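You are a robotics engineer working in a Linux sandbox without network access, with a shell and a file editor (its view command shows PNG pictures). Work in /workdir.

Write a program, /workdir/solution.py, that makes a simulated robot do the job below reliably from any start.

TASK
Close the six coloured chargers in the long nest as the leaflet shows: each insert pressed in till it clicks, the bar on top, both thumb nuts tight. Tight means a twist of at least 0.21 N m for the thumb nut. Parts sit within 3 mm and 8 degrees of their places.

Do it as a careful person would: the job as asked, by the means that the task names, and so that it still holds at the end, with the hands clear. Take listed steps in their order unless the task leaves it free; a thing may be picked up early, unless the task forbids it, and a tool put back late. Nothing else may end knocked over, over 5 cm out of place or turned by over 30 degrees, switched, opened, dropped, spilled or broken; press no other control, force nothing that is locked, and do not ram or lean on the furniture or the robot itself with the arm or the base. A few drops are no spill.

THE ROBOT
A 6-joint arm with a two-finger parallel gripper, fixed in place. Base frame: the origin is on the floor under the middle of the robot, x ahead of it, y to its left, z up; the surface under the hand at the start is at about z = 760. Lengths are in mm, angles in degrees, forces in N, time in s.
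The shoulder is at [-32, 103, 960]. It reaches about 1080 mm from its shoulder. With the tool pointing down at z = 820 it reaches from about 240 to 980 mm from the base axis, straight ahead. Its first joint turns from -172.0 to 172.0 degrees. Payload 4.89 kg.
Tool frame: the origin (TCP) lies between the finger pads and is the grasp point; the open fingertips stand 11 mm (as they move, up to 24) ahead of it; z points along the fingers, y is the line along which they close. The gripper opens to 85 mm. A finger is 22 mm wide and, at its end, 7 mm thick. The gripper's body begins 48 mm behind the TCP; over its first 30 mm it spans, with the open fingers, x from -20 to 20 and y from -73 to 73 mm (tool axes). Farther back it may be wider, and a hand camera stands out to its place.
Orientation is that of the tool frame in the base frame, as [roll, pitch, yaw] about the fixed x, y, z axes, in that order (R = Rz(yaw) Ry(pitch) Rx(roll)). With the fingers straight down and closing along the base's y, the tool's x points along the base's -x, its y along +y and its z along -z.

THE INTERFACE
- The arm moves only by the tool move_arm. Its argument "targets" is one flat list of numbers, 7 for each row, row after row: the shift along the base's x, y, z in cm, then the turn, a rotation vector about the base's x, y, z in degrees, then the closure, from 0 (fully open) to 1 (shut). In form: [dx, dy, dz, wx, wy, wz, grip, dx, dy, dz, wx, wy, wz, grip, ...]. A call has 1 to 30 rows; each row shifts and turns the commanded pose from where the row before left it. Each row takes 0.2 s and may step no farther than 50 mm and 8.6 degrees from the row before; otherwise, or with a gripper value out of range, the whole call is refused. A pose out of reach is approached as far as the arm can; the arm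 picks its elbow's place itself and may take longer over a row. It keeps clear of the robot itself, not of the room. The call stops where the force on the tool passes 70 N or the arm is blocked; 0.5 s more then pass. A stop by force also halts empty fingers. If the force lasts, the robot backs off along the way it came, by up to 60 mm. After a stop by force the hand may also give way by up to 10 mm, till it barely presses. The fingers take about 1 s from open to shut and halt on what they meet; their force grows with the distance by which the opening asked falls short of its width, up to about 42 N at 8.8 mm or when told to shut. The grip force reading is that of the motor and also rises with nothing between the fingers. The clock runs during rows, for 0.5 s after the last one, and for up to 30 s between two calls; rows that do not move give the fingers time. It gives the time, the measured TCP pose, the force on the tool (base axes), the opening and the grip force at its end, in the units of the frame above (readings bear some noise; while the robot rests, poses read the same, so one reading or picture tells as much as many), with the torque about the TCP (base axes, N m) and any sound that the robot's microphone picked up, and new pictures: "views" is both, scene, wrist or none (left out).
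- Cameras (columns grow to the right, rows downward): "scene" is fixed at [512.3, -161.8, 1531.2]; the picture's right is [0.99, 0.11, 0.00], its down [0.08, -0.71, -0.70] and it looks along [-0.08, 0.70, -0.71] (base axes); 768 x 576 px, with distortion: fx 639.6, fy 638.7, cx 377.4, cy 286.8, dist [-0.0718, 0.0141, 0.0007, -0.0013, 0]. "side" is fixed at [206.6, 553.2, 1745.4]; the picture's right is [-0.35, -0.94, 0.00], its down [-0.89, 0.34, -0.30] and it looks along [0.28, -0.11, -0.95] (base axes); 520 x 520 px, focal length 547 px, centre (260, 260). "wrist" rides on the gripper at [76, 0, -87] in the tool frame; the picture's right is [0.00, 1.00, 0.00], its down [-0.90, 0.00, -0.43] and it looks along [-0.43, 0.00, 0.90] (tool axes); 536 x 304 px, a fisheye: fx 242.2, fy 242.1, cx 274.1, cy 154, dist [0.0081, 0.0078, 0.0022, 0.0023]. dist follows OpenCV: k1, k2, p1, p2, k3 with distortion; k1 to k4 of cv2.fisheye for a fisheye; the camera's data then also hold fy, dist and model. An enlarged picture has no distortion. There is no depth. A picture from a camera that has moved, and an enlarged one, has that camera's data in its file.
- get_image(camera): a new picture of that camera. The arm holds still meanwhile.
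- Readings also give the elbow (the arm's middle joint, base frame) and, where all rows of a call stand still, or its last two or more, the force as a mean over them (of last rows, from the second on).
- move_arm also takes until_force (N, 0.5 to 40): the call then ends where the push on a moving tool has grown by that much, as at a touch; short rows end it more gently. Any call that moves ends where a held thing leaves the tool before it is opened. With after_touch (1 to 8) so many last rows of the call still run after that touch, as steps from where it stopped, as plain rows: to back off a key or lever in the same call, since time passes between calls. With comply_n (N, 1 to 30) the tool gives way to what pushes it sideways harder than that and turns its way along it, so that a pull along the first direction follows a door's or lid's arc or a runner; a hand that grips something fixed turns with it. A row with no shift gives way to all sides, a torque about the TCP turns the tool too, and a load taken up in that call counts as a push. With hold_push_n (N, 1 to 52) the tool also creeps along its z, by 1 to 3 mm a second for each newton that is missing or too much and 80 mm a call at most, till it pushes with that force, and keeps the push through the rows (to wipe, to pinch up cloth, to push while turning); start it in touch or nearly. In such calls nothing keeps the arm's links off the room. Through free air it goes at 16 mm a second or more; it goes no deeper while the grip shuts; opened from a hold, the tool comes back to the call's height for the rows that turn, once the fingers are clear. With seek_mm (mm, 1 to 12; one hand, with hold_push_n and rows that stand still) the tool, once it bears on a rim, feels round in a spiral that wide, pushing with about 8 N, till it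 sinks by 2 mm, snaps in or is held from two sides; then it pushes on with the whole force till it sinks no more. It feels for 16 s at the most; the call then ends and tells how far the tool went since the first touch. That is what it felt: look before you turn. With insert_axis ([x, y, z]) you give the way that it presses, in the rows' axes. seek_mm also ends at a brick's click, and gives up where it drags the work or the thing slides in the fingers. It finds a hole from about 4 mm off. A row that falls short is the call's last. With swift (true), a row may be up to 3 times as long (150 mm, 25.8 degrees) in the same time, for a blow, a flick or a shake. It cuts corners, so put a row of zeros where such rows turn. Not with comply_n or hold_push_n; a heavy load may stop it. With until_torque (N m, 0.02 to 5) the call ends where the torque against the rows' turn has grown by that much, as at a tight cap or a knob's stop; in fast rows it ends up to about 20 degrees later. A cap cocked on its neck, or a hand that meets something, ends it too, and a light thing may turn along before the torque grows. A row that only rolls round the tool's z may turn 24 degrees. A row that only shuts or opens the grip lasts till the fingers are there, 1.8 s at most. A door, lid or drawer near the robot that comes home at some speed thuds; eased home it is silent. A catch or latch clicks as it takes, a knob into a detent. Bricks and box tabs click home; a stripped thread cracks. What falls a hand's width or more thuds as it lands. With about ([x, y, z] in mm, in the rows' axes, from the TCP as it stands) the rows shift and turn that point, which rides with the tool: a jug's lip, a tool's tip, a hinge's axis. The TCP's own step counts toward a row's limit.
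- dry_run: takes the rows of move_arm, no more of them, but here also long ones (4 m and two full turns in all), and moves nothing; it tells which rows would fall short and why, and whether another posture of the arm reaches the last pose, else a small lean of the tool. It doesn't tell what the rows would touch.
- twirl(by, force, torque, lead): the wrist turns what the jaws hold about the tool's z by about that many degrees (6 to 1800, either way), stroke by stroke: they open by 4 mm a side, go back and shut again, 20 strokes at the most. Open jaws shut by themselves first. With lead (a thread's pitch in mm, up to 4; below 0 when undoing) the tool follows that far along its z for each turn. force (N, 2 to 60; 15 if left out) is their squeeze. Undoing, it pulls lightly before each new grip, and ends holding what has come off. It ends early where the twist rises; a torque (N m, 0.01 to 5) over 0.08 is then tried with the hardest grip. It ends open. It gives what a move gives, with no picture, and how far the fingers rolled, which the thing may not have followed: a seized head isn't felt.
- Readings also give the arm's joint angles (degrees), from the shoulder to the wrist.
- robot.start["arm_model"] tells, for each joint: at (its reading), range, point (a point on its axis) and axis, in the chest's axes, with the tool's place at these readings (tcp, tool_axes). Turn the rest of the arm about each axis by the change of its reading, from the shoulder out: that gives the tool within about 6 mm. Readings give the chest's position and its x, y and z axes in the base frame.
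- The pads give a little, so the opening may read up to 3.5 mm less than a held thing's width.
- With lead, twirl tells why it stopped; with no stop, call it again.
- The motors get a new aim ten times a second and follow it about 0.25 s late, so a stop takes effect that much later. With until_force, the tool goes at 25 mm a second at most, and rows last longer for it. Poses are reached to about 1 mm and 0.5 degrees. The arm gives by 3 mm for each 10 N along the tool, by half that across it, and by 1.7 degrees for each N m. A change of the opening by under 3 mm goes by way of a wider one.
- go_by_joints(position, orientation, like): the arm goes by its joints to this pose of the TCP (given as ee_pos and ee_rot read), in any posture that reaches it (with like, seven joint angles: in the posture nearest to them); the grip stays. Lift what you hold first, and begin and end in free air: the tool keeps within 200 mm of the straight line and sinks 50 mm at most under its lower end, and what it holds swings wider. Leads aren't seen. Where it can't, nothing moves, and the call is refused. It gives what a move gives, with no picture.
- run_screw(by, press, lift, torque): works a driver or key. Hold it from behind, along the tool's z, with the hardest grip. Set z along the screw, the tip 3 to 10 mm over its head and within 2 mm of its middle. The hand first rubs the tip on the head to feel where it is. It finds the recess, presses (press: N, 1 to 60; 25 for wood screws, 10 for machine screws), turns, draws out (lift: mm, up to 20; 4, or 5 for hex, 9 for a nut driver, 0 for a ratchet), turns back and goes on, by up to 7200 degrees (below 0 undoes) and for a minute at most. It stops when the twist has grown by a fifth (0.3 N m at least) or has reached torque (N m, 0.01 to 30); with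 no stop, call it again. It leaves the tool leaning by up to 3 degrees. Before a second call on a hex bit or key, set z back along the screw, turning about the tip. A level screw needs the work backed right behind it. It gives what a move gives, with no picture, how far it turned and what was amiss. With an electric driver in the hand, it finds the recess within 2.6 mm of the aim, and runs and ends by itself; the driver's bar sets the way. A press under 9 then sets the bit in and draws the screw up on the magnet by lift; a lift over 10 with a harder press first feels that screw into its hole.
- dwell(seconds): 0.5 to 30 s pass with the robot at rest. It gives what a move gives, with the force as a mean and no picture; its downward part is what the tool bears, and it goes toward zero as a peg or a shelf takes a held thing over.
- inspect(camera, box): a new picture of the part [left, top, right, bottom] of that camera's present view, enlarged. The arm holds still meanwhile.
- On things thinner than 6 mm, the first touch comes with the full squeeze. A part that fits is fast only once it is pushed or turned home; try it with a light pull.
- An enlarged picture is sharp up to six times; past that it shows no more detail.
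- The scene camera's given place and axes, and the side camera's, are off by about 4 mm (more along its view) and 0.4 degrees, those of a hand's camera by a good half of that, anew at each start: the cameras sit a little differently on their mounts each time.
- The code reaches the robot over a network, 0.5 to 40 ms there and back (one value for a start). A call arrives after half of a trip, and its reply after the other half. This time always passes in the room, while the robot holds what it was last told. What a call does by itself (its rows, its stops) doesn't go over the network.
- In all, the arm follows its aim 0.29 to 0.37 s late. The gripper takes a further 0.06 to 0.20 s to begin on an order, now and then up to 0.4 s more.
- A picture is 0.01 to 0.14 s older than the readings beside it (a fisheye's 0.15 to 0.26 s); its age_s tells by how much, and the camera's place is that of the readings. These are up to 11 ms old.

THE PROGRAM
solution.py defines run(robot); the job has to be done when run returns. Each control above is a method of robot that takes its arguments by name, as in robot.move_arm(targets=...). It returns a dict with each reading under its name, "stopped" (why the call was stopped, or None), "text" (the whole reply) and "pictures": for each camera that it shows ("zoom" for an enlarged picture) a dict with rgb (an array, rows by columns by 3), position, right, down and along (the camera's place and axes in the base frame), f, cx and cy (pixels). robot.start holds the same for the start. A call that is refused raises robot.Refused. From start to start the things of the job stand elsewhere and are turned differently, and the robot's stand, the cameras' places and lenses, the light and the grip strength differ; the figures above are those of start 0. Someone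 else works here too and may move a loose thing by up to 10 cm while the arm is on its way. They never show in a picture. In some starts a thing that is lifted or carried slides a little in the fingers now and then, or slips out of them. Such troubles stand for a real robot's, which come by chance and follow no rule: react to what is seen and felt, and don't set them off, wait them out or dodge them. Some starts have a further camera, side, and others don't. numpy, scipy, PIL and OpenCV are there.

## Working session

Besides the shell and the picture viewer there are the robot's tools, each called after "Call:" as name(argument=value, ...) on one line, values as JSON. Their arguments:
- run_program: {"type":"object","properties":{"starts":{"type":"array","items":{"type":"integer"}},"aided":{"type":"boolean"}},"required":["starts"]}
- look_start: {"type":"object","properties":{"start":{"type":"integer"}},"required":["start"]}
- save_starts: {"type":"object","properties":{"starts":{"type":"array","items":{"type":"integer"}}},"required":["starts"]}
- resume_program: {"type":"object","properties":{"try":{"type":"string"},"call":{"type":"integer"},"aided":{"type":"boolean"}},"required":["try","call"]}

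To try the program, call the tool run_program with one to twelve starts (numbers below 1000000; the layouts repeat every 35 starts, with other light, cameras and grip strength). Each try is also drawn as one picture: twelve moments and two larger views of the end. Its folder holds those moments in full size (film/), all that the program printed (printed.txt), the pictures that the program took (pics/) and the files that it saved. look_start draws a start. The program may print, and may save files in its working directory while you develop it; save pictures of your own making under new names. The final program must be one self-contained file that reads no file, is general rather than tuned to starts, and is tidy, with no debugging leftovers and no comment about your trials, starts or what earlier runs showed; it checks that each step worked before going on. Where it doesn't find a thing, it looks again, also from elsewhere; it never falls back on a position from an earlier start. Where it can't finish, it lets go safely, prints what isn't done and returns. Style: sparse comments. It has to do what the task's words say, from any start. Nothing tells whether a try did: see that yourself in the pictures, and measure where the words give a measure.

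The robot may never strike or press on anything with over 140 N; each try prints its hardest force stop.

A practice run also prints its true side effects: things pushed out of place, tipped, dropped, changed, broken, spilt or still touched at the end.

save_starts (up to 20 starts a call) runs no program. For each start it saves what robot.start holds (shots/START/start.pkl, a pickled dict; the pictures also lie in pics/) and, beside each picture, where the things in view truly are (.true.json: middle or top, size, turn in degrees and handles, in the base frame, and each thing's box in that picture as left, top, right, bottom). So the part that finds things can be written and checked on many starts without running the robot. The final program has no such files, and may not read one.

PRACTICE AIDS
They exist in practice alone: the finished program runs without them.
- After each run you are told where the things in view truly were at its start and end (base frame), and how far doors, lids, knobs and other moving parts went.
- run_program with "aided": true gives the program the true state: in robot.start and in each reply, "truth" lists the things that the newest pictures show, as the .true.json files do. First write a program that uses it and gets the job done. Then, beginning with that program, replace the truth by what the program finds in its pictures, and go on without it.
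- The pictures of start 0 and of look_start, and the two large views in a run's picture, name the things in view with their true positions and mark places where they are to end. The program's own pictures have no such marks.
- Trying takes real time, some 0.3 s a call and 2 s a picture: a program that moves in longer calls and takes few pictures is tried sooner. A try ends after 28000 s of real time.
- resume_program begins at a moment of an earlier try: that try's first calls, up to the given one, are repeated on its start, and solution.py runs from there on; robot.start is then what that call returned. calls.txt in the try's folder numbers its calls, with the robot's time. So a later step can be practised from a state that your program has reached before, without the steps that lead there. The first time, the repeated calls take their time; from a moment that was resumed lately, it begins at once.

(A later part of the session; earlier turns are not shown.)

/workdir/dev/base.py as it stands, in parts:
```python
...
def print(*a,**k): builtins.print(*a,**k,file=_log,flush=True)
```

Call:
run_program(starts=[56,57,58,59,60,61,62,63])

```text
start 56: the program ran to its end; ended at 1088 s after 404 calls; force stops 0; side effects: none; picture: runs/049_start56/film.png
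truly, at the start (base frame, mm): closing nest middle [562.0, 398.0, 806.0], turned -50.0 degrees; blue casing middle [580.0, 518.0, 788.0], turned -70.0 degrees; red casing middle [591.0, 581.0, 793.0], turned 45.0 degrees; yellow casing middle [656.0, 516.0, 793.0], turned 45.0 degrees; yellow casing middle [754.0, 419.0, 793.0], turned 45.0 degrees; blue casing middle [555.0, 710.0, 788.0], turned -47.0 degrees; red casing middle [689.0, 484.0, 793.0], turned 45.0 degrees; clamp bar middle [725.0, 618.0, 794.0], turned 138.0 degrees; power insert middle [774.0, 662.0, 767.0], turned 143.0 degrees; power insert middle [670.0, 595.0, 789.0], turned 45.0 degrees; power insert middle [703.0, 563.0, 789.0], turned 45.0 degrees; power insert middle [735.0, 530.0, 789.0], turned 45.0 degrees; power insert middle [798.0, 326.0, 767.0], turned -111.0 degrees; power insert middle [800.0, 465.0, 789.0], turned 45.0 degrees; thumb nut middle [585.0, 634.0, 793.0], turned -45.0 degrees; thumb nut middle [779.0, 377.0, 796.0], turned -125.0 degrees
truly, at the end (base frame, mm): closing nest middle [562.0, 398.0, 806.0], turned -50.0 degrees; blue casing middle [499.0, 469.0, 796.0], turned -140.0 degrees; red casing middle [525.0, 442.0, 796.0], turned 40.0 degrees; yellow casing middle [575.0, 384.0, 796.0], turned 41.0 degrees; yellow casing middle [550.0, 412.0, 796.0], turned 40.0 degrees; blue casing middle [599.0, 354.0, 796.0], turned -140.0 degrees; red casing middle [623.0, 326.0, 796.0], turned 40.0 degrees; clamp bar middle [562.0, 399.0, 835.0], turned -50.0 degrees; power insert middle [525.0, 442.0, 808.0], turned 40.0 degrees; power insert middle [550.0, 412.0, 808.0], turned 40.0 degrees; power insert middle [599.0, 354.0, 808.0], turned 41.0 degrees; power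 insert middle [623.0, 326.0, 808.0], turned 41.0 degrees; power insert middle [499.0, 469.0, 808.0], turned 40.0 degrees; power insert middle [575.0, 384.0, 808.0], turned 41.0 degrees; thumb nut middle [470.0, 506.0, 849.0], turned -165.0 degrees; thumb nut middle [654.0, 290.0, 849.0], turned -35.0 degrees
Done: six chargers closed and clamped.

start 57: the program ran to its end; ended at 1226 s after 467 calls; force stops 0; side effects: none; picture: runs/049_start57/film.png
truly, at the start (base frame, mm): closing nest middle [457.0, 359.0, 806.0], turned -27.0 degrees; blue casing middle [544.0, 486.0, 793.0], turned 45.0 degrees; red casing middle [414.0, 617.0, 793.0], turned 45.0 degrees; yellow casing middle [479.0, 552.0, 793.0], turned 45.0 degrees; yellow casing middle [577.0, 454.0, 793.0], turned 45.0 degrees; blue casing middle [329.0, 610.0, 788.0], turned 161.0 degrees; red casing middle [377.0, 784.0, 788.0], turned 94.0 degrees; clamp bar middle [589.0, 629.0, 792.0], turned -45.0 degrees; power insert middle [349.0, 545.0, 767.0], turned 17.0 degrees; power insert middle [494.0, 631.0, 789.0], turned 45.0 degrees; power insert middle [624.0, 666.0, 779.0], turned -77.0 degrees; power insert middle [572.0, 740.0, 767.0], turned -104.0 degrees; power insert middle [591.0, 533.0, 789.0], turned 45.0 degrees; power insert middle [622.0, 376.0, 767.0], turned -107.0 degrees; thumb nut middle [409.0, 669.0, 793.0], turned -45.0 degrees; thumb nut middle [639.0, 487.0, 796.0], turned 126.0 degrees
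truly, at the end (base frame, mm): closing nest middle [457.0, 359.0, 806.0], turned -27.0 degrees; blue casing middle [372.0, 401.0, 796.0], turned 63.0 degrees; red casing middle [406.0, 386.0, 796.0], turned 63.0 degrees; yellow casing middle [474.0, 351.0, 796.0], turned 63.0 degrees; yellow casing middle [439.0, 368.0, 796.0], turned 63.0 degrees; blue casing middle [508.0, 335.0, 796.0], turned 64.0 degrees; red casing middle [542.0, 318.0, 796.0], turned 64.0 degrees; clamp bar middle [457.0, 359.0, 835.0], turned 154.0 degrees; power insert middle [542.0, 318.0, 808.0], turned 63.0 degrees; power insert middle [439.0, 368.0, 808.0], turned 63.0 degrees; power insert middle [508.0, 335.0, 808.0], turned 63.0 degrees; power insert middle [372.0, 401.0, 808.0], turned 63.0 degrees; power insert middle [474.0, 351.0, 808.0], turned 64.0 degrees; power insert middle [406.0, 386.0, 808.0], turned 63.0 degrees; thumb nut middle [584.0, 296.0, 849.0], turned 118.0 degrees; thumb nut middle [330.0, 423.0, 849.0], turned -56.0 degrees
Looking again: stopped in row 11: the held thing left the tool; the commanded pose is now the measured one
Done: six chargers closed and clamped.

start 58: the program ran to its end; ended at 1288 s after 463 calls; force stops 0; side effects: none; picture: runs/049_start58/film.png
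truly, at the start (base frame, mm): closing nest middle [484.0, 416.0, 806.0], turned -35.0 degrees; blue casing middle [615.0, 486.0, 793.0], turned 45.0 degrees; red casing middle [775.0, 588.0, 788.0], turned 6.0 degrees; yellow casing middle [550.0, 552.0, 793.0], turned 45.0 degrees; yellow casing middle [648.0, 454.0, 793.0], turned 45.0 degrees; blue casing middle [518.0, 584.0, 793.0], turned 45.0 degrees; red casing middle [709.0, 318.0, 788.0], turned 34.0 degrees; clamp bar middle [660.0, 629.0, 792.0], turned -45.0 degrees; power insert middle [498.0, 744.0, 767.0], turned 154.0 degrees; power insert middle [564.0, 631.0, 789.0], turned 45.0 degrees; power insert middle [597.0, 598.0, 789.0], turned 45.0 degrees; power insert middle [643.0, 718.0, 779.0], turned 5.0 degrees; power insert middle [662.0, 533.0, 789.0], turned 45.0 degrees; power insert middle [695.0, 679.0, 767.0], turned 148.0 degrees; thumb nut middle [496.0, 675.0, 796.0], turned -176.0 degrees; thumb nut middle [700.0, 448.0, 793.0], turned -45.0 degrees
truly, at the end (base frame, mm): closing nest middle [484.0, 416.0, 806.0], turned -35.0 degrees; blue casing middle [530.0, 384.0, 796.0], turned 56.0 degrees; red casing middle [438.0, 449.0, 796.0], turned 55.0 degrees; yellow casing middle [500.0, 406.0, 796.0], turned 55.0 degrees; yellow casing middle [468.0, 427.0, 796.0], turned 55.0 degrees; blue casing middle [405.0, 469.0, 796.0], turned 55.0 degrees; red casing middle [561.0, 362.0, 796.0], turned 56.0 degrees; clamp bar middle [483.0, 417.0, 835.0], turned 145.0 degrees; power insert middle [468.0, 427.0, 808.0], turned 55.0 degrees; power insert middle [530.0, 384.0, 808.0], turned 55.0 degrees; power insert middle [561.0, 362.0, 808.0], turned 55.0 degrees; power insert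 middle [405.0, 469.0, 808.0], turned 55.0 degrees; power insert middle [500.0, 406.0, 808.0], turned 56.0 degrees; power insert middle [438.0, 449.0, 808.0], turned 56.0 degrees; thumb nut middle [600.0, 336.0, 849.0], turned 124.0 degrees; thumb nut middle [367.0, 497.0, 849.0], turned -108.0 degrees
Done: six chargers closed and clamped.

start 59: the program ran to its end; ended at 1161 s after 437 calls; force stops 0; side effects: none; picture: runs/049_start59/film.png
truly, at the start (base frame, mm): closing nest middle [351.0, 537.0, 806.0], turned -25.0 degrees; blue casing middle [544.0, 557.0, 793.0], turned 45.0 degrees; red casing middle [414.0, 687.0, 793.0], turned 45.0 degrees; yellow casing middle [479.0, 622.0, 793.0], turned 45.0 degrees; yellow casing middle [577.0, 525.0, 793.0], turned 45.0 degrees; blue casing middle [447.0, 655.0, 793.0], turned 45.0 degrees; red casing middle [532.0, 367.0, 778.0], turned 62.0 degrees; clamp bar middle [589.0, 699.0, 792.0], turned -45.0 degrees; power insert middle [461.0, 734.0, 789.0], turned 45.0 degrees; power insert middle [494.0, 701.0, 789.0], turned 45.0 degrees; power insert middle [662.0, 704.0, 767.0], turned -154.0 degrees; power insert middle [564.0, 437.0, 767.0], turned -27.0 degrees; power insert middle [625.0, 752.0, 767.0], turned -53.0 degrees; power insert middle [624.0, 571.0, 789.0], turned 45.0 degrees; thumb nut middle [409.0, 740.0, 793.0], turned -45.0 degrees; thumb nut middle [629.0, 519.0, 793.0], turned -45.0 degrees
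truly, at the end (base frame, mm): closing nest middle [351.0, 536.0, 806.0], turned -26.0 degrees; blue casing middle [402.0, 511.0, 796.0], turned 63.0 degrees; red casing middle [299.0, 560.0, 796.0], turned 65.0 degrees; yellow casing middle [368.0, 527.0, 796.0], turned 65.0 degrees; yellow casing middle [334.0, 543.0, 796.0], turned 64.0 degrees; blue casing middle [267.0, 579.0, 796.0], turned 65.0 degrees; red casing middle [436.0, 495.0, 796.0], turned 63.0 degrees; clamp bar middle [352.0, 536.0, 835.0], turned 154.0 degrees; power insert middle [334.0, 543.0, 808.0], turned 65.0 degrees; power insert middle [368.0, 527.0, 808.0], turned 66.0 degrees; power insert middle [299.0, 560.0, 808.0], turned 65.0 degrees; power insert middle [267.0, 579.0, 808.0], turned 66.0 degrees; power insert middle [402.0, 511.0, 808.0], turned 64.0 degrees; power insert middle [436.0, 495.0, 808.0], turned 65.0 degrees; thumb nut middle [479.0, 475.0, 849.0], turned 124.0 degrees; thumb nut middle [223.0, 598.0, 849.0], turned -102.0 degrees
Done: six chargers closed and clamped.

start 60: the program ran to its end; ended at 1738 s after 609 calls; force stops 0; side effects: none; picture: runs/049_start60/film.png
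truly, at the start (base frame, mm): closing nest middle [563.0, 403.0, 806.0], turned 134.0 degrees; blue casing middle [844.0, 591.0, 788.0], turned -13.0 degrees; red casing middle [556.0, 617.0, 793.0], turned 45.0 degrees; yellow casing middle [621.0, 552.0, 793.0], turned 45.0 degrees; yellow casing middle [718.0, 454.0, 793.0], turned 45.0 degrees; blue casing middle [562.0, 734.0, 788.0], turned -121.0 degrees; red casing middle [653.0, 519.0, 793.0], turned 45.0 degrees; clamp bar middle [730.0, 629.0, 792.0], turned -45.0 degrees; power insert middle [766.0, 670.0, 767.0], turned -148.0 degrees; power insert middle [635.0, 631.0, 789.0], turned 45.0 degrees; power insert middle [738.0, 713.0, 767.0], turned -41.0 degrees; power insert middle [761.0, 362.0, 767.0], turned 39.0 degrees; power insert middle [733.0, 533.0, 789.0], turned 45.0 degrees; power insert middle [794.0, 660.0, 774.0], turned 23.0 degrees; thumb nut middle [550.0, 669.0, 793.0], turned -45.0 degrees; thumb nut middle [771.0, 448.0, 793.0], turned -45.0 degrees
truly, at the end (base frame, mm): closing nest middle [562.0, 402.0, 806.0], turned 135.0 degrees; blue casing middle [629.0, 333.0, 796.0], turned -135.0 degrees; red casing middle [603.0, 361.0, 796.0], turned -136.0 degrees; yellow casing middle [549.0, 415.0, 796.0], turned -135.0 degrees; yellow casing middle [574.0, 387.0, 796.0], turned -135.0 degrees; blue casing middle [521.0, 441.0, 796.0], turned -135.0 degrees; red casing middle [495.0, 469.0, 796.0], turned 45.0 degrees; clamp bar middle [562.0, 401.0, 835.0], turned -45.0 degrees; power insert middle [549.0, 415.0, 808.0], turned -135.0 degrees; power insert middle [603.0, 361.0, 808.0], turned -135.0 degrees; power insert middle [495.0, 469.0, 808.0], turned -138.0 degrees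; power insert middle [629.0, 333.0, 808.0], turned -135.0 degrees; power insert middle [574.0, 387.0, 808.0], turned -135.0 degrees; power insert middle [521.0, 441.0, 808.0], turned -135.0 degrees; thumb nut middle [462.0, 502.0, 849.0], turned -61.0 degrees; thumb nut middle [662.0, 301.0, 849.0], turned -60.0 degrees
Looking again: the insert is no longer there
Looking again: the fingers met something above the insert
Done: six chargers closed and clamped.

start 61: the program ran to its end; ended at 1560 s after 552 calls; force stops 0; side effects: none; picture: runs/049_start61/film.png
truly, at the start (base frame, mm): closing nest middle [494.0, 437.0, 806.0], turned 136.0 degrees; blue casing middle [638.0, 403.0, 788.0], turned -50.0 degrees; red casing middle [480.0, 589.0, 793.0], turned 57.0 degrees; yellow casing middle [557.0, 539.0, 793.0], turned 57.0 degrees; yellow casing middle [673.0, 464.0, 793.0], turned 57.0 degrees; blue casing middle [338.0, 663.0, 788.0], turned 128.0 degrees; red casing middle [596.0, 514.0, 793.0], turned 57.0 degrees; clamp bar middle [648.0, 637.0, 792.0], turned -33.0 degrees; power insert middle [450.0, 758.0, 767.0], turned -116.0 degrees; power insert middle [676.0, 688.0, 767.0], turned 69.0 degrees; power insert middle [593.0, 594.0, 789.0], turned 57.0 degrees; power insert middle [632.0, 569.0, 789.0], turned 57.0 degrees; power insert middle [640.0, 722.0, 767.0], turned -55.0 degrees; power insert middle [709.0, 385.0, 767.0], turned -89.0 degrees; thumb nut middle [464.0, 639.0, 793.0], turned -33.0 degrees; thumb nut middle [655.0, 525.0, 796.0], turned 71.0 degrees
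truly, at the end (base frame, mm): closing nest middle [494.0, 437.0, 806.0], turned 136.0 degrees; blue casing middle [563.0, 372.0, 796.0], turned 47.0 degrees; red casing middle [536.0, 397.0, 796.0], turned -134.0 degrees; yellow casing middle [480.0, 451.0, 796.0], turned -134.0 degrees; yellow casing middle [508.0, 424.0, 796.0], turned -134.0 degrees; blue casing middle [453.0, 477.0, 796.0], turned -134.0 degrees; red casing middle [426.0, 503.0, 796.0], turned -134.0 degrees; clamp bar middle [494.0, 437.0, 835.0], turned -44.0 degrees; power insert middle [563.0, 372.0, 808.0], turned -132.0 degrees; power insert middle [426.0, 503.0, 808.0], turned -134.0 degrees; power insert middle [480.0, 451.0, 808.0], turned -136.0 degrees; power insert middle [508.0, 424.0, 808.0], turned -134.0 degrees; power insert middle [453.0, 477.0, 808.0], turned -133.0 degrees; power insert middle [536.0, 397.0, 808.0], turned -135.0 degrees; thumb nut middle [391.0, 535.0, 849.0], turned -43.0 degrees; thumb nut middle [596.0, 339.0, 849.0], turned 178.0 degrees
Looking again: the fingers met something above the insert
Done: six chargers closed and clamped.

start 62: the program ran to its end; ended at 1233 s after 442 calls; force stops 0; side effects: none; picture: runs/049_start62/film.png
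truly, at the start (base frame, mm): closing nest middle [505.0, 386.0, 806.0], turned 149.0 degrees; blue casing middle [651.0, 451.0, 793.0], turned 45.0 degrees; red casing middle [520.0, 581.0, 793.0], turned 45.0 degrees; yellow casing middle [585.0, 516.0, 793.0], turned 45.0 degrees; yellow casing middle [683.0, 419.0, 793.0], turned 45.0 degrees; blue casing middle [553.0, 549.0, 793.0], turned 45.0 degrees; red casing middle [709.0, 276.0, 788.0], turned 138.0 degrees; clamp bar middle [695.0, 593.0, 792.0], turned -45.0 degrees; power insert middle [603.0, 752.0, 779.0], turned 128.0 degrees; power insert middle [600.0, 595.0, 789.0], turned 45.0 degrees; power insert middle [727.0, 646.0, 767.0], turned 162.0 degrees; power insert middle [801.0, 564.0, 779.0], turned 149.0 degrees; power insert middle [697.0, 498.0, 789.0], turned 45.0 degrees; power insert middle [730.0, 465.0, 789.0], turned 45.0 degrees; thumb nut middle [556.0, 660.0, 796.0], turned 171.0 degrees; thumb nut middle [735.0, 413.0, 793.0], turned -45.0 degrees
truly, at the end (base frame, mm): closing nest middle [505.0, 386.0, 806.0], turned 149.0 degrees; blue casing middle [456.0, 414.0, 796.0], turned -120.0 degrees; red casing middle [554.0, 356.0, 796.0], turned -121.0 degrees; yellow casing middle [489.0, 395.0, 796.0], turned -121.0 degrees; yellow casing middle [521.0, 375.0, 796.0], turned -121.0 degrees; blue casing middle [586.0, 336.0, 796.0], turned -121.0 degrees; red casing middle [422.0, 434.0, 796.0], turned -121.0 degrees; clamp bar middle [505.0, 385.0, 835.0], turned -31.0 degrees; power insert middle [521.0, 375.0, 808.0], turned -121.0 degrees; power insert middle [554.0, 356.0, 808.0], turned -121.0 degrees; power insert middle [422.0, 434.0, 808.0], turned -121.0 degrees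; power insert middle [456.0, 414.0, 808.0], turned -121.0 degrees; power insert middle [489.0, 395.0, 808.0], turned -121.0 degrees; power insert middle [586.0, 336.0, 808.0], turned -121.0 degrees; thumb nut middle [626.0, 312.0, 849.0], turned 149.0 degrees; thumb nut middle [383.0, 459.0, 849.0], turned 18.0 degrees
Done: six chargers closed and clamped.

start 63: the program ran to its end; ended at 1127 s after 435 calls; force stops 0; side effects: none; picture: runs/049_start63/film.png
truly, at the start (base frame, mm): closing nest middle [558.0, 341.0, 806.0], turned -47.0 degrees; blue casing middle [686.0, 416.0, 793.0], turned 45.0 degrees; red casing middle [556.0, 546.0, 793.0], turned 45.0 degrees; yellow casing middle [585.0, 687.0, 788.0], turned 59.0 degrees; yellow casing middle [718.0, 384.0, 793.0], turned 45.0 degrees; blue casing middle [588.0, 514.0, 793.0], turned 45.0 degrees; red casing middle [653.0, 449.0, 793.0], turned 45.0 degrees; clamp bar middle [730.0, 558.0, 792.0], turned -45.0 degrees; power insert middle [602.0, 593.0, 789.0], turned 45.0 degrees; power insert middle [635.0, 560.0, 789.0], turned 45.0 degrees; power insert middle [634.0, 346.0, 767.0], turned -35.0 degrees; power insert middle [746.0, 609.0, 779.0], turned -68.0 degrees; power insert middle [492.0, 516.0, 779.0], turned 114.0 degrees; power insert middle [746.0, 309.0, 779.0], turned 24.0 degrees; thumb nut middle [550.0, 598.0, 793.0], turned -45.0 degrees; thumb nut middle [771.0, 378.0, 793.0], turned -45.0 degrees
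truly, at the end (base frame, mm): closing nest middle [558.0, 341.0, 806.0], turned -47.0 degrees; blue casing middle [597.0, 298.0, 796.0], turned 43.0 degrees; red casing middle [520.0, 383.0, 796.0], turned 43.0 degrees; yellow casing middle [571.0, 326.0, 796.0], turned 42.0 degrees; yellow casing middle [545.0, 353.0, 796.0], turned 43.0 degrees; blue casing middle [494.0, 410.0, 796.0], turned 43.0 degrees; red casing middle [623.0, 270.0, 796.0], turned 43.0 degrees; clamp bar middle [559.0, 340.0, 835.0], turned 133.0 degrees; power insert middle [597.0, 298.0, 808.0], turned 43.0 degrees; power insert middle [623.0, 270.0, 808.0], turned 43.0 degrees; power insert middle [494.0, 410.0, 808.0], turned 43.0 degrees; power insert middle [545.0, 353.0, 808.0], turned 42.0 degrees; power insert middle [571.0, 326.0, 808.0], turned 42.0 degrees; power insert middle [520.0, 383.0, 808.0], turned 42.0 degrees; thumb nut middle [462.0, 445.0, 849.0], turned -121.0 degrees; thumb nut middle [655.0, 236.0, 849.0], turned -166.0 degrees
Looking again: stopped in row 9: the held thing left the tool; the commanded pose is now the measured one
Looking again: the thumb nut is no longer there
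Done: six chargers closed and clamped.
```

Call:
run_program(starts=[64,65,66,67])

```text
start 64: the program ran to its end; ended at 1112 s after 397 calls; force stops 0; side effects: none; picture: runs/050_start64/film.png
truly, at the start (base frame, mm): closing nest middle [391.0, 515.0, 806.0], turned 153.0 degrees; blue casing middle [672.0, 688.0, 788.0], turned -77.0 degrees; red casing middle [483.0, 729.0, 788.0], turned 54.0 degrees; yellow casing middle [550.0, 552.0, 793.0], turned 45.0 degrees; yellow casing middle [606.0, 299.0, 788.0], turned 151.0 degrees; blue casing middle [517.0, 584.0, 793.0], turned 45.0 degrees; red casing middle [582.0, 519.0, 793.0], turned 45.0 degrees; clamp bar middle [659.0, 629.0, 792.0], turned -45.0 degrees; power insert middle [779.0, 587.0, 767.0], turned 145.0 degrees; power insert middle [564.0, 631.0, 789.0], turned 45.0 degrees; power insert middle [597.0, 598.0, 789.0], turned 45.0 degrees; power insert middle [629.0, 566.0, 789.0], turned 45.0 degrees; power insert middle [662.0, 533.0, 789.0], turned 45.0 degrees; power insert middle [729.0, 373.0, 767.0], turned 53.0 degrees; thumb nut middle [549.0, 676.0, 796.0], turned -152.0 degrees; thumb nut middle [732.0, 484.0, 796.0], turned 35.0 degrees
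truly, at the end (base frame, mm): closing nest middle [391.0, 515.0, 806.0], turned 153.0 degrees; blue casing middle [341.0, 540.0, 796.0], turned -117.0 degrees; red casing middle [306.0, 558.0, 796.0], turned 63.0 degrees; yellow casing middle [374.0, 522.0, 796.0], turned -117.0 degrees; yellow casing middle [407.0, 506.0, 796.0], turned -117.0 degrees; blue casing middle [475.0, 470.0, 796.0], turned -118.0 degrees; red casing middle [442.0, 488.0, 796.0], turned -117.0 degrees; clamp bar middle [391.0, 515.0, 835.0], turned -27.0 degrees; power insert middle [475.0, 470.0, 808.0], turned -117.0 degrees; power insert middle [306.0, 558.0, 808.0], turned -117.0 degrees; power insert middle [407.0, 506.0, 808.0], turned -117.0 degrees; power insert middle [374.0, 522.0, 808.0], turned -117.0 degrees; power insert middle [341.0, 540.0, 808.0], turned -118.0 degrees; power insert middle [442.0, 488.0, 808.0], turned -116.0 degrees; thumb nut middle [264.0, 579.0, 849.0], turned -166.0 degrees; thumb nut middle [518.0, 451.0, 849.0], turned 150.0 degrees
Done: six chargers closed and clamped.

start 65: the program ran to its end; ended at 1127 s after 406 calls; force stops 0; side effects: none; picture: runs/050_start65/film.png
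truly, at the start (base frame, mm): closing nest middle [556.0, 342.0, 806.0], turned 122.0 degrees; blue casing middle [686.0, 416.0, 793.0], turned 45.0 degrees; red casing middle [743.0, 620.0, 788.0], turned -41.0 degrees; yellow casing middle [793.0, 570.0, 788.0], turned -64.0 degrees; yellow casing middle [718.0, 384.0, 793.0], turned 45.0 degrees; blue casing middle [588.0, 514.0, 793.0], turned 45.0 degrees; red casing middle [843.0, 523.0, 788.0], turned -18.0 degrees; clamp bar middle [730.0, 558.0, 792.0], turned -45.0 degrees; power insert middle [564.0, 687.0, 767.0], turned -65.0 degrees; power insert middle [635.0, 560.0, 789.0], turned 45.0 degrees; power insert middle [794.0, 284.0, 767.0], turned -148.0 degrees; power insert middle [700.0, 495.0, 789.0], turned 45.0 degrees; power insert middle [732.0, 463.0, 789.0], turned 45.0 degrees; power insert middle [761.0, 310.0, 767.0], turned -130.0 degrees; thumb nut middle [550.0, 598.0, 793.0], turned -45.0 degrees; thumb nut middle [778.0, 445.0, 796.0], turned 151.0 degrees
truly, at the end (base frame, mm): closing nest middle [556.0, 342.0, 806.0], turned 122.0 degrees; blue casing middle [525.0, 390.0, 796.0], turned -149.0 degrees; red casing middle [505.0, 422.0, 796.0], turned -148.0 degrees; yellow casing middle [546.0, 357.0, 796.0], turned 32.0 degrees; yellow casing middle [566.0, 325.0, 796.0], turned -149.0 degrees; blue casing middle [606.0, 261.0, 796.0], turned -148.0 degrees; red casing middle [586.0, 293.0, 796.0], turned -149.0 degrees; clamp bar middle [556.0, 341.0, 835.0], turned -58.0 degrees; power insert middle [525.0, 390.0, 808.0], turned -150.0 degrees; power insert middle [546.0, 357.0, 808.0], turned -149.0 degrees; power insert middle [606.0, 261.0, 808.0], turned -148.0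 degrees; power insert middle [586.0, 293.0, 808.0], turned -149.0 degrees; power insert middle [566.0, 325.0, 808.0], turned -147.0 degrees; power insert middle [505.0, 422.0, 808.0], turned -149.0 degrees; thumb nut middle [481.0, 463.0, 849.0], turned -72.0 degrees; thumb nut middle [630.0, 221.0, 849.0], turned -130.0 degrees
Done: six chargers closed and clamped.

start 66: the program ran to its end; ended at 1237 s after 450 calls; force stops 0; side effects: none; picture: runs/050_start66/film.png
truly, at the start (base frame, mm): closing nest middle [575.0, 395.0, 806.0], turned 139.0 degrees; blue casing middle [686.0, 486.0, 793.0], turned 45.0 degrees; red casing middle [571.0, 746.0, 788.0], turned -122.0 degrees; yellow casing middle [793.0, 339.0, 788.0], turned 1.0 degrees; yellow casing middle [718.0, 454.0, 793.0], turned 45.0 degrees; blue casing middle [588.0, 584.0, 793.0], turned 45.0 degrees; red casing middle [653.0, 519.0, 793.0], turned 45.0 degrees; clamp bar middle [730.0, 629.0, 792.0], turned -45.0 degrees; power insert middle [454.0, 618.0, 767.0], turned 145.0 degrees; power insert middle [730.0, 710.0, 767.0], turned -161.0 degrees; power insert middle [839.0, 611.0, 767.0], turned -39.0 degrees; power insert middle [808.0, 642.0, 770.0], turned 77.0 degrees; power insert middle [733.0, 533.0, 789.0], turned 45.0 degrees; power insert middle [765.0, 501.0, 789.0], turned 45.0 degrees; thumb nut middle [595.0, 699.0, 796.0], turned 134.0 degrees; thumb nut middle [810.0, 486.0, 796.0], turned 118.0 degrees
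truly, at the end (base frame, mm): closing nest middle [574.0, 394.0, 806.0], turned 139.0 degrees; blue casing middle [531.0, 431.0, 796.0], turned -131.0 degrees; red casing middle [501.0, 455.0, 796.0], turned 49.0 degrees; yellow casing middle [560.0, 406.0, 796.0], turned 49.0 degrees; yellow casing middle [587.0, 381.0, 796.0], turned -131.0 degrees; blue casing middle [645.0, 332.0, 796.0], turned -131.0 degrees; red casing middle [616.0, 356.0, 796.0], turned -131.0 degrees; clamp bar middle [575.0, 394.0, 835.0], turned -41.0 degrees; power insert middle [616.0, 356.0, 808.0], turned -131.0 degrees; power insert middle [645.0, 332.0, 808.0], turned -132.0 degrees; power insert middle [531.0, 431.0, 808.0], turned -131.0 degrees; power insert middle [501.0, 455.0, 808.0], turned -131.0 degrees; power insert middle [560.0, 406.0, 808.0], turned -131.0 degrees; power insert middle [587.0, 381.0, 808.0], turned -131.0 degrees; thumb nut middle [467.0, 487.0, 849.0], turned 120.0 degrees; thumb nut middle [682.0, 301.0, 849.0], turned 87.0 degrees
Done: six chargers closed and clamped.

start 67: the program ran to its end; ended at 1362 s after 499 calls; force stops 0; side effects: none; picture: runs/050_start67/film.png
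truly, at the start (base frame, mm): closing nest middle [448.0, 370.0, 806.0], turned -39.0 degrees; blue casing middle [615.0, 416.0, 793.0], turned 45.0 degrees; red casing middle [485.0, 546.0, 793.0], turned 45.0 degrees; yellow casing middle [550.0, 481.0, 793.0], turned 45.0 degrees; yellow casing middle [648.0, 383.0, 793.0], turned 45.0 degrees; blue casing middle [518.0, 513.0, 793.0], turned 45.0 degrees; red casing middle [583.0, 448.0, 793.0], turned 45.0 degrees; clamp bar middle [660.0, 558.0, 792.0], turned -45.0 degrees; power insert middle [532.0, 593.0, 789.0], turned 45.0 degrees; power insert middle [564.0, 560.0, 789.0], turned 45.0 degrees; power insert middle [687.0, 619.0, 767.0], turned -164.0 degrees; power insert middle [673.0, 282.0, 767.0], turned 50.0 degrees; power insert middle [759.0, 548.0, 767.0], turned -51.0 degrees; power insert middle [694.0, 430.0, 789.0], turned 45.0 degrees; thumb nut middle [479.0, 598.0, 793.0], turned -45.0 degrees; thumb nut middle [700.0, 378.0, 793.0], turned -45.0 degrees
truly, at the end (base frame, mm): closing nest middle [447.0, 370.0, 806.0], turned -39.0 degrees; blue casing middle [492.0, 335.0, 796.0], turned 51.0 degrees; red casing middle [404.0, 407.0, 796.0], turned 52.0 degrees; yellow casing middle [462.0, 357.0, 796.0], turned 51.0 degrees; yellow casing middle [433.0, 382.0, 796.0], turned 51.0 degrees; blue casing middle [373.0, 430.0, 796.0], turned 51.0 degrees; red casing middle [522.0, 311.0, 796.0], turned 51.0 degrees; clamp bar middle [448.0, 369.0, 835.0], turned 141.0 degrees; power insert middle [462.0, 357.0, 808.0], turned 51.0 degrees; power insert middle [522.0, 311.0, 808.0], turned 51.0 degrees; power insert middle [373.0, 430.0, 808.0], turned 50.0 degrees; power insert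 middle [404.0, 407.0, 808.0], turned 52.0 degrees; power insert middle [433.0, 382.0, 808.0], turned 52.0 degrees; power insert middle [492.0, 335.0, 808.0], turned 51.0 degrees; thumb nut middle [337.0, 459.0, 849.0], turned -113.0 degrees; thumb nut middle [558.0, 281.0, 849.0], turned 127.0 degrees
Done: six chargers closed and clamped.
```

```bash
cd /workdir; for s in 56 57 58 59 60 61 62 63; do echo "== $s"; cat runs/049_start$s/printed.txt; ls runs/049_start$s; done | head -120
```

```text
== 56
Done: six chargers closed and clamped.
calls.txt
film
film.png
pics
printed.txt
solution.py
== 57
Looking again: stopped in row 11: the held thing left the tool; the commanded pose is now the measured one
Done: six chargers closed and clamped.
calls.txt
film
film.png
pics
printed.txt
solution.py
== 58
Done: six chargers closed and clamped.
calls.txt
film
film.png
pics
printed.txt
solution.py
== 59
Done: six chargers closed and clamped.
calls.txt
film
film.png
pics
printed.txt
solution.py
== 60
Looking again: the insert is no longer there
Looking again: the fingers met something above the insert
Done: six chargers closed and clamped.
calls.txt
film
film.png
pics
printed.txt
solution.py
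== 61
Looking again: the fingers met something above the insert
Done: six chargers closed and clamped.
calls.txt
film
film.png
pics
printed.txt
solution.py
== 62
Done: six chargers closed and clamped.
calls.txt
film
film.png
pics
printed.txt
solution.py
== 63
Looking again: stopped in row 9: the held thing left the tool; the commanded pose is now the measured one
Looking again: the thumb nut is no longer there
Done: six chargers closed and clamped.
calls.txt
film
film.png
pics
printed.txt
solution.py
```

```bash
cd /workdir; cmp solution.py runs/050_start67/solution.py && cmp solution.py runs/049_start56/solution.py && echo "solution.py is the one that ran"; for d in runs/049_start* runs/050_start*; do echo "== $d"; grep -i -n "twirl" $d/calls.txt | cut -c1-260 | tail -4; done; echo; head -3 runs/049_start57/calls.txt | cut -c1-300; grep -n -i "twirl\|0\.21\|TIGHT" solution.py
```

```text
solution.py is the one that ran
== runs/049_start56
383:383 1001.3 s twirl
385:385 1038.8 s twirl
392:392 1061.0 s twirl
399:399 1082.3 s twirl
== runs/049_start57
446:446 1147.7 s twirl
448:448 1174.2 s twirl
455:455 1199.1 s twirl
462:462 1221.0 s twirl
== runs/049_start58
442:442 1201.5 s twirl
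444:444 1237.5 s twirl
451:451 1260.2 s twirl
458:458 1282.0 s twirl
== runs/049_start59
416:416 1073.8 s twirl
418:418 1111.4 s twirl
425:425 1133.5 s twirl
432:432 1155.5 s twirl
== runs/049_start60
588:588 1652.2 s twirl
590:590 1689.8 s twirl
597:597 1711.4 s twirl
604:604 1731.9 s twirl
== runs/049_start61
531:531 1470.2 s twirl
533:533 1508.0 s twirl
540:540 1532.7 s twirl
547:547 1554.9 s twirl
== runs/049_start62
421:421 1146.8 s twirl
423:423 1184.0 s twirl
430:430 1206.6 s twirl
437:437 1227.5 s twirl
== runs/049_start63
414:414 1038.7 s twirl
416:416 1077.0 s twirl
423:423 1099.2 s twirl
430:430 1121.0 s twirl
== runs/050_start64
376:376 1023.0 s twirl
378:378 1059.2 s twirl
385:385 1083.7 s twirl
392:392 1106.7 s twirl
== runs/050_start65
385:385 1038.8 s twirl
387:387 1075.8 s twirl
394:394 1097.1 s twirl
401:401 1121.3 s twirl
== runs/050_start66
429:429 1146.4 s twirl
431:431 1184.7 s twirl
438:438 1206.2 s twirl
445:445 1230.8 s twirl
== runs/050_start67
478:478 1272.5 s twirl
480:480 1309.2 s twirl
487:487 1331.4 s twirl
494:494 1356.8 s twirl

1 3.2 s move_arm
2 3.2 s inspect
3 10.4 s move_arm
1609:    def tighten(self, seat):
1619:            reply = arm.read(self.robot.twirl(by=1500, force=15, torque=TORQUE, lead=PITCH))
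1626:            raise Trouble(f'the {seat.name} is not tight')
1652:            self.tighten(seat)
```

```bash
cd /workdir; for d in runs/049_start* runs/050_start*; do echo "== $d"; grep -n -i "left the tool\|thud\|crack\|blocked" $d/calls.txt | cut -c1-260; done
```

```text
== runs/049_start56
== runs/049_start57
== runs/049_start58
== runs/049_start59
== runs/049_start60
== runs/049_start61
== runs/049_start62
== runs/049_start63
== runs/050_start64
== runs/050_start65
== runs/050_start66
== runs/050_start67
```

View /workdir/runs/049_start63/film.png

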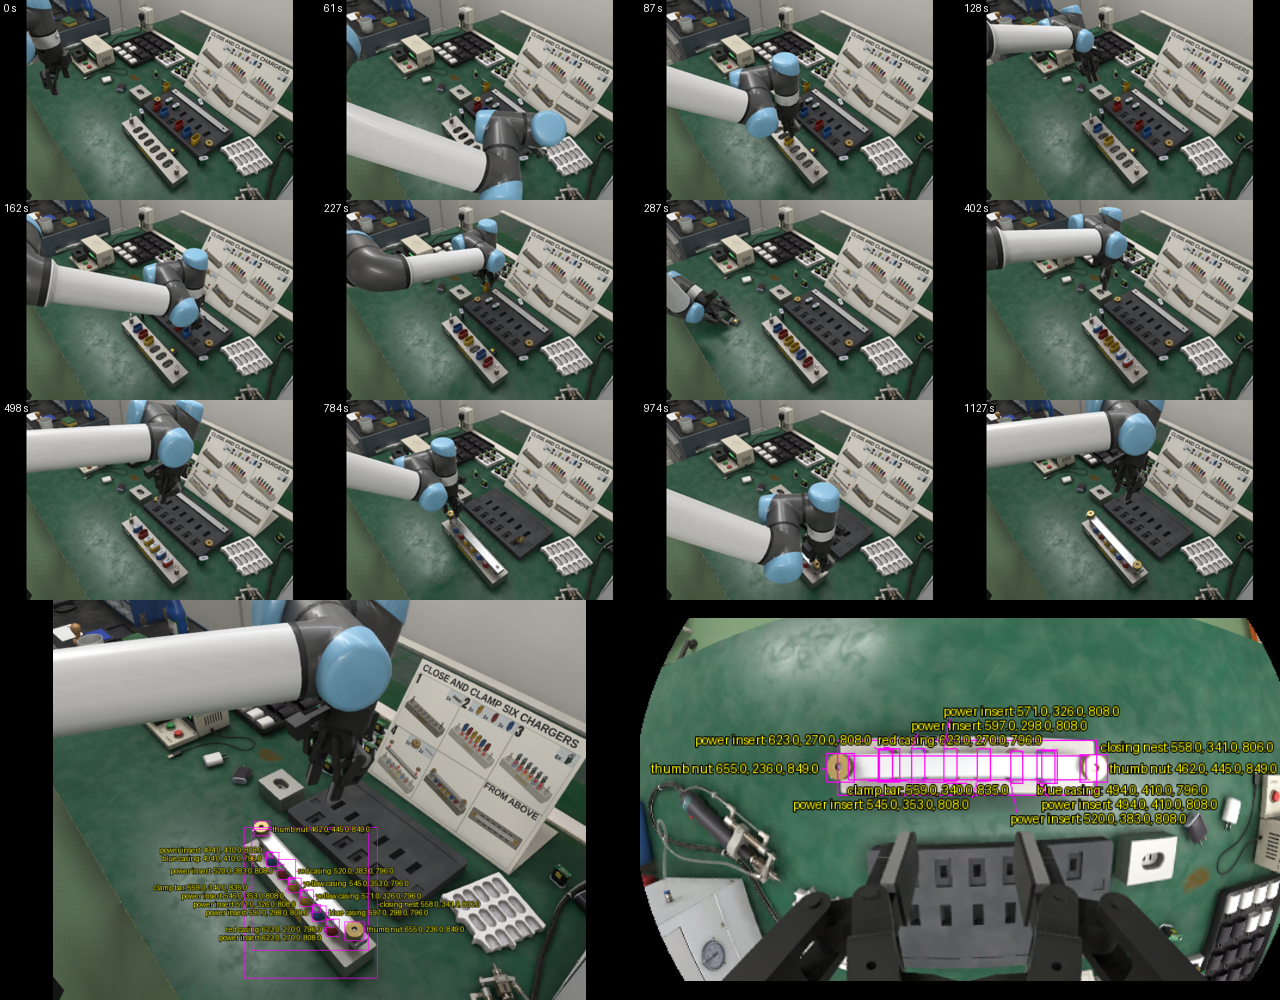

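View /workdir/runs/049_start60/film.png

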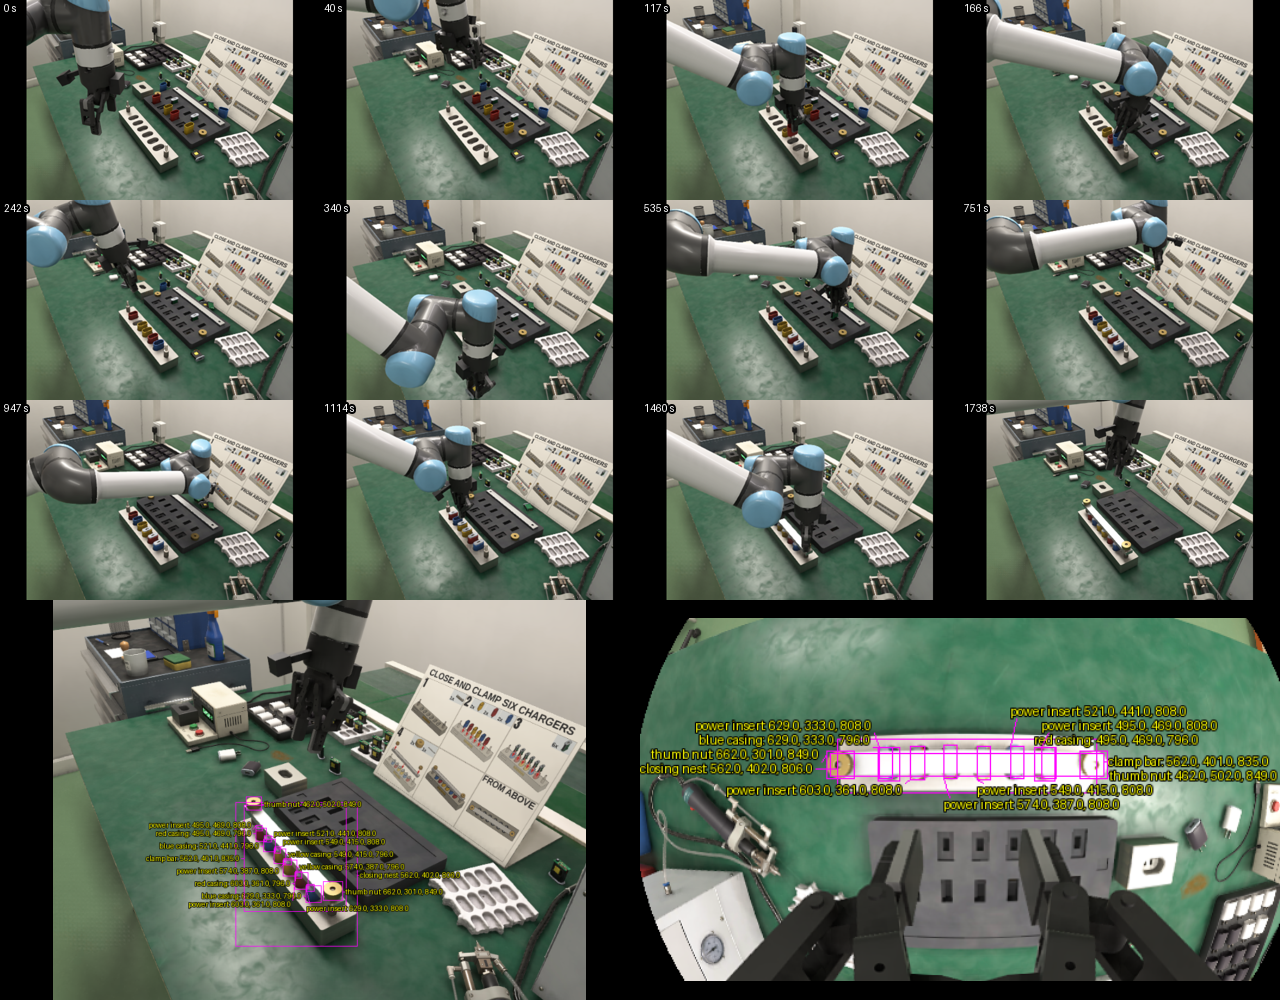

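```bash
cd /workdir; grep -n "^TORQUE\|^PITCH\|TORQUE *=" solution.py; sed -n 1605,1660p solution.py; sed -n 1745,1786p solution.py
python3 - <<'E'
import numpy as np
D={
56:((562,398,-50),"b499,469,-140 r525,442,40 y575,384,41 y550,412,40 b599,354,-140 r623,326,40"),
57:((457,359,-27),"b372,401,63 r406,386,63 y474,351,63 y439,368,63 b508,335,64 r542,318,64"),
58:((484,416,-35),"b530,384,56 r438,449,55 y500,406,55 y468,427,55 b405,469,55 r561,362,56"),
59:((351,536,-26),"b402,511,63 r299,560,65 y368,527,65 y334,543,64 b267,579,65 r436,495,63"),
60:((562,402,135),"b629,333,-135 r603,361,-136 y549,415,-135 y574,387,-135 b521,441,-135 r495,469,45"),
61:((494,437,136),"b563,372,47 r536,397,-134 y480,451,-134 y508,424,-134 b453,477,-134 r426,503,-134"),
62:((505,386,149),"b456,414,-120 r554,356,-121 y489,395,-121 y521,375,-121 b586,336,-121 r422,434,-121"),
63:((558,341,-47),"b597,298,43 r520,383,43 y571,326,42 y545,353,43 b494,410,43 r623,270,43"),
64:((391,515,153),"b341,540,-117 r306,558,63 y374,522,-117 y407,506,-117 b475,470,-118 r442,488,-117"),
65:((556,342,122),"b525,390,-149 r505,422,-148 y546,357,32 y566,325,-149 b606,261,-148 r586,293,-149"),
66:((574,394,139),"b531,431,-131 r501,455,49 y560,406,49 y587,381,-131 b645,332,-131 r616,356,-131"),
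67:((447,370,-39),"b492,335,51 r404,407,52 y462,357,51 y433,382,51 b373,430,51 r522,311,51")}
for s,((x,y,a),t) in D.items():
    u=np.array([np.cos(np.radians(a)),np.sin(np.radians(a))]);v=np.array([-u[1],u[0]])
    L=[]
    for w in t.split():
        px,py,pa=map(float,w[1:].split(','));d=np.array([px-x,py-y])
        L.append((d@u,d@v,w[0],(pa-a)%180-90))
    L.sort()
    print(s,''.join(l[2] for l in L),'max off %.1f mm'%max(np.hypot(l[0]-(i-2.5)*38,l[1]) for i,l in enumerate(L)),'max turn',max(abs(l[3]) for l in L))
E
```

```text
1375:TORQUE, PITCH = 0.3, 1.25
                arm.grip(27)
            arm.move(raised(goal, 41), step=20)
        raise Trouble(f'the {seat.name} sits askew')

    def tighten(self, seat):
        """Runs the nut down until the twist is reached, with the fingers low enough to hold it all the way."""
        arm = self.arm
        goal = self.fingertips_at(self.nest, place(self.targets(seat)[0]) - 8.5 * UP, 30)
        arm.ask(44)
        self.travel(raised(goal, 28))
        arm.feel(raised(goal, 20), 6)
        for _ in range(6):
            if arm.feel(arm.pose_at(place(goal), -UP, arm.posture(arm.aim)[1]), 6):
                raise Trouble(f'the fingers met the {seat.name}')
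            reply = arm.read(self.robot.twirl(by=1500, force=15, torque=TORQUE, lead=PITCH))
            arm.reset_aim()
            arm.ask(max(arm.opening, 44))
            if reply['stopped']:
                break
        arm.move(raised(arm.aim, 40))
        if 'torque' not in (reply['stopped'] or ''):
            raise Trouble(f'the {seat.name} is not tight')

    def seen_in_seat(self, seat, views):
        thing = fit(self.fitted[seat], views, self.things(), (1.5, 1.5, 0, 0, 0, 2), reaches=(4, 2))
        return rating(thing, views, self.things()) > 0.3 and self.sits(thing, seat)

    def confirm(self):
        """Looks at the nest; forgets what is not in its seat. The nuts are known by their twist."""
        over = apply(self.nest.pose, 25 * UP)
        views = self.looks((over, 165, 300, UP, None, np.clip(self.closing_along(self.nest, over)[1], -165, 165)))
        if not self.follow_nest(views):
            raise Trouble('the nest has moved')
        parts = {seat: thing for seat, thing in self.fitted.items() if seat.shape is not NUT}
        missing = [seat for seat, thing in parts.items()
                   if not any(other.z > seat.z and covers(parts[other], thing.middle) for other in parts)
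                   and not (self.seen_in_seat(seat, views) or self.seen_in_seat(seat, self.close_views(thing)))]
        for seat in missing:
            del self.fitted[seat]
        if missing:
            raise Trouble(f'the {missing[0].name} is not in its seat')

    def finish(self, seat, pose):
        if seat.shape is INSERT:
            self.press(seat)
            self.square(seat)
        elif seat.shape is NUT:
            self.tighten(seat)
        self.fitted[seat] = Rider(seat.shape, pose, self.nest)
        self.confirm()

    def choices(self, part, seats):
        """The seats for the part that nothing else lies on, each with the poses that are right there."""
        others = [other for other in self.loose if other is not part and other.score > SURE]
        return [(seat, target) for seat in seats if seat.shape is part.shape for target in self.targets(seat)
                if all(norm(other.middle - place(target)) > 32 for other in others)]
                        self.set_down(pose)
        if self.held and arm.opening > 4:
            arm.feel(raised(arm.aim, self.bench - arm.aim[2, 3]), 3)
            self.let_go(arm.opening + 10)
        self.held = None
        arm.move(raised(arm.aim, max(0.0, self.bench + 190 - arm.aim[2, 3])))

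    def run(self):
        self.find_fixtures()
        troubles, progress, lost = 0, 0, True
        for _ in range(90):
            seats = next(filter(None, ([seat for seat in step if seat not in self.fitted] for step in STEPS)), [])
            if troubles > 10:
                break
            try:
                if lost:
                    if troubles:
                        self.free_hand()
                    expected = [(seat.shape, shift(seat.x, 0, seat.z + np.linspace(0, seat.entry, 4)))
                                for seat in seats if seat.shape in (BAR, NUT)]
                    wanted, due = ({seat.shape for seat in group} for group in (self.open_seats(), seats))
                    self.survey(wanted, due, expected, troubles > 1)
                    lost = False
                if not seats:
                    return self.check_nuts()
                self.advance(seats)
                if len(self.fitted) > progress:
                    troubles, progress = 0, len(self.fitted)
            except Trouble as trouble:
                print('Looking again:', trouble)
                troubles, lost = troubles + 1, True


def run(robot):
    job = Job(robot)
    try:
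        job.run()
    except (Trouble, robot.Refused) as trouble:
        print('Stopped:', trouble)
    job.free_hand()
    left = [seat.name for seat in job.open_seats()]
    print('Not done: ' + ', '.join(left) if left else 'Done: six chargers closed and clamped.')
56 bryybr max off 2.6 mm max turn 1.0
57 bryybr max off 2.2 mm max turn 1.0
58 bryybr max off 1.9 mm max turn 1.0
59 bryybr max off 1.9 mm max turn 1.0
60 bryybr max off 2.1 mm max turn 1.0
61 bryybr max off 1.2 mm max turn 1.0
62 bryybr max off 1.8 mm max turn 1.0
63 bryybr max off 1.9 mm max turn 1.0
64 bryybr max off 2.0 mm max turn 1.0
65 bryybr max off 1.1 mm max turn 1.0
66 bryybr max off 1.9 mm max turn 0.0
67 bryybr max off 1.7 mm max turn 1.0
```

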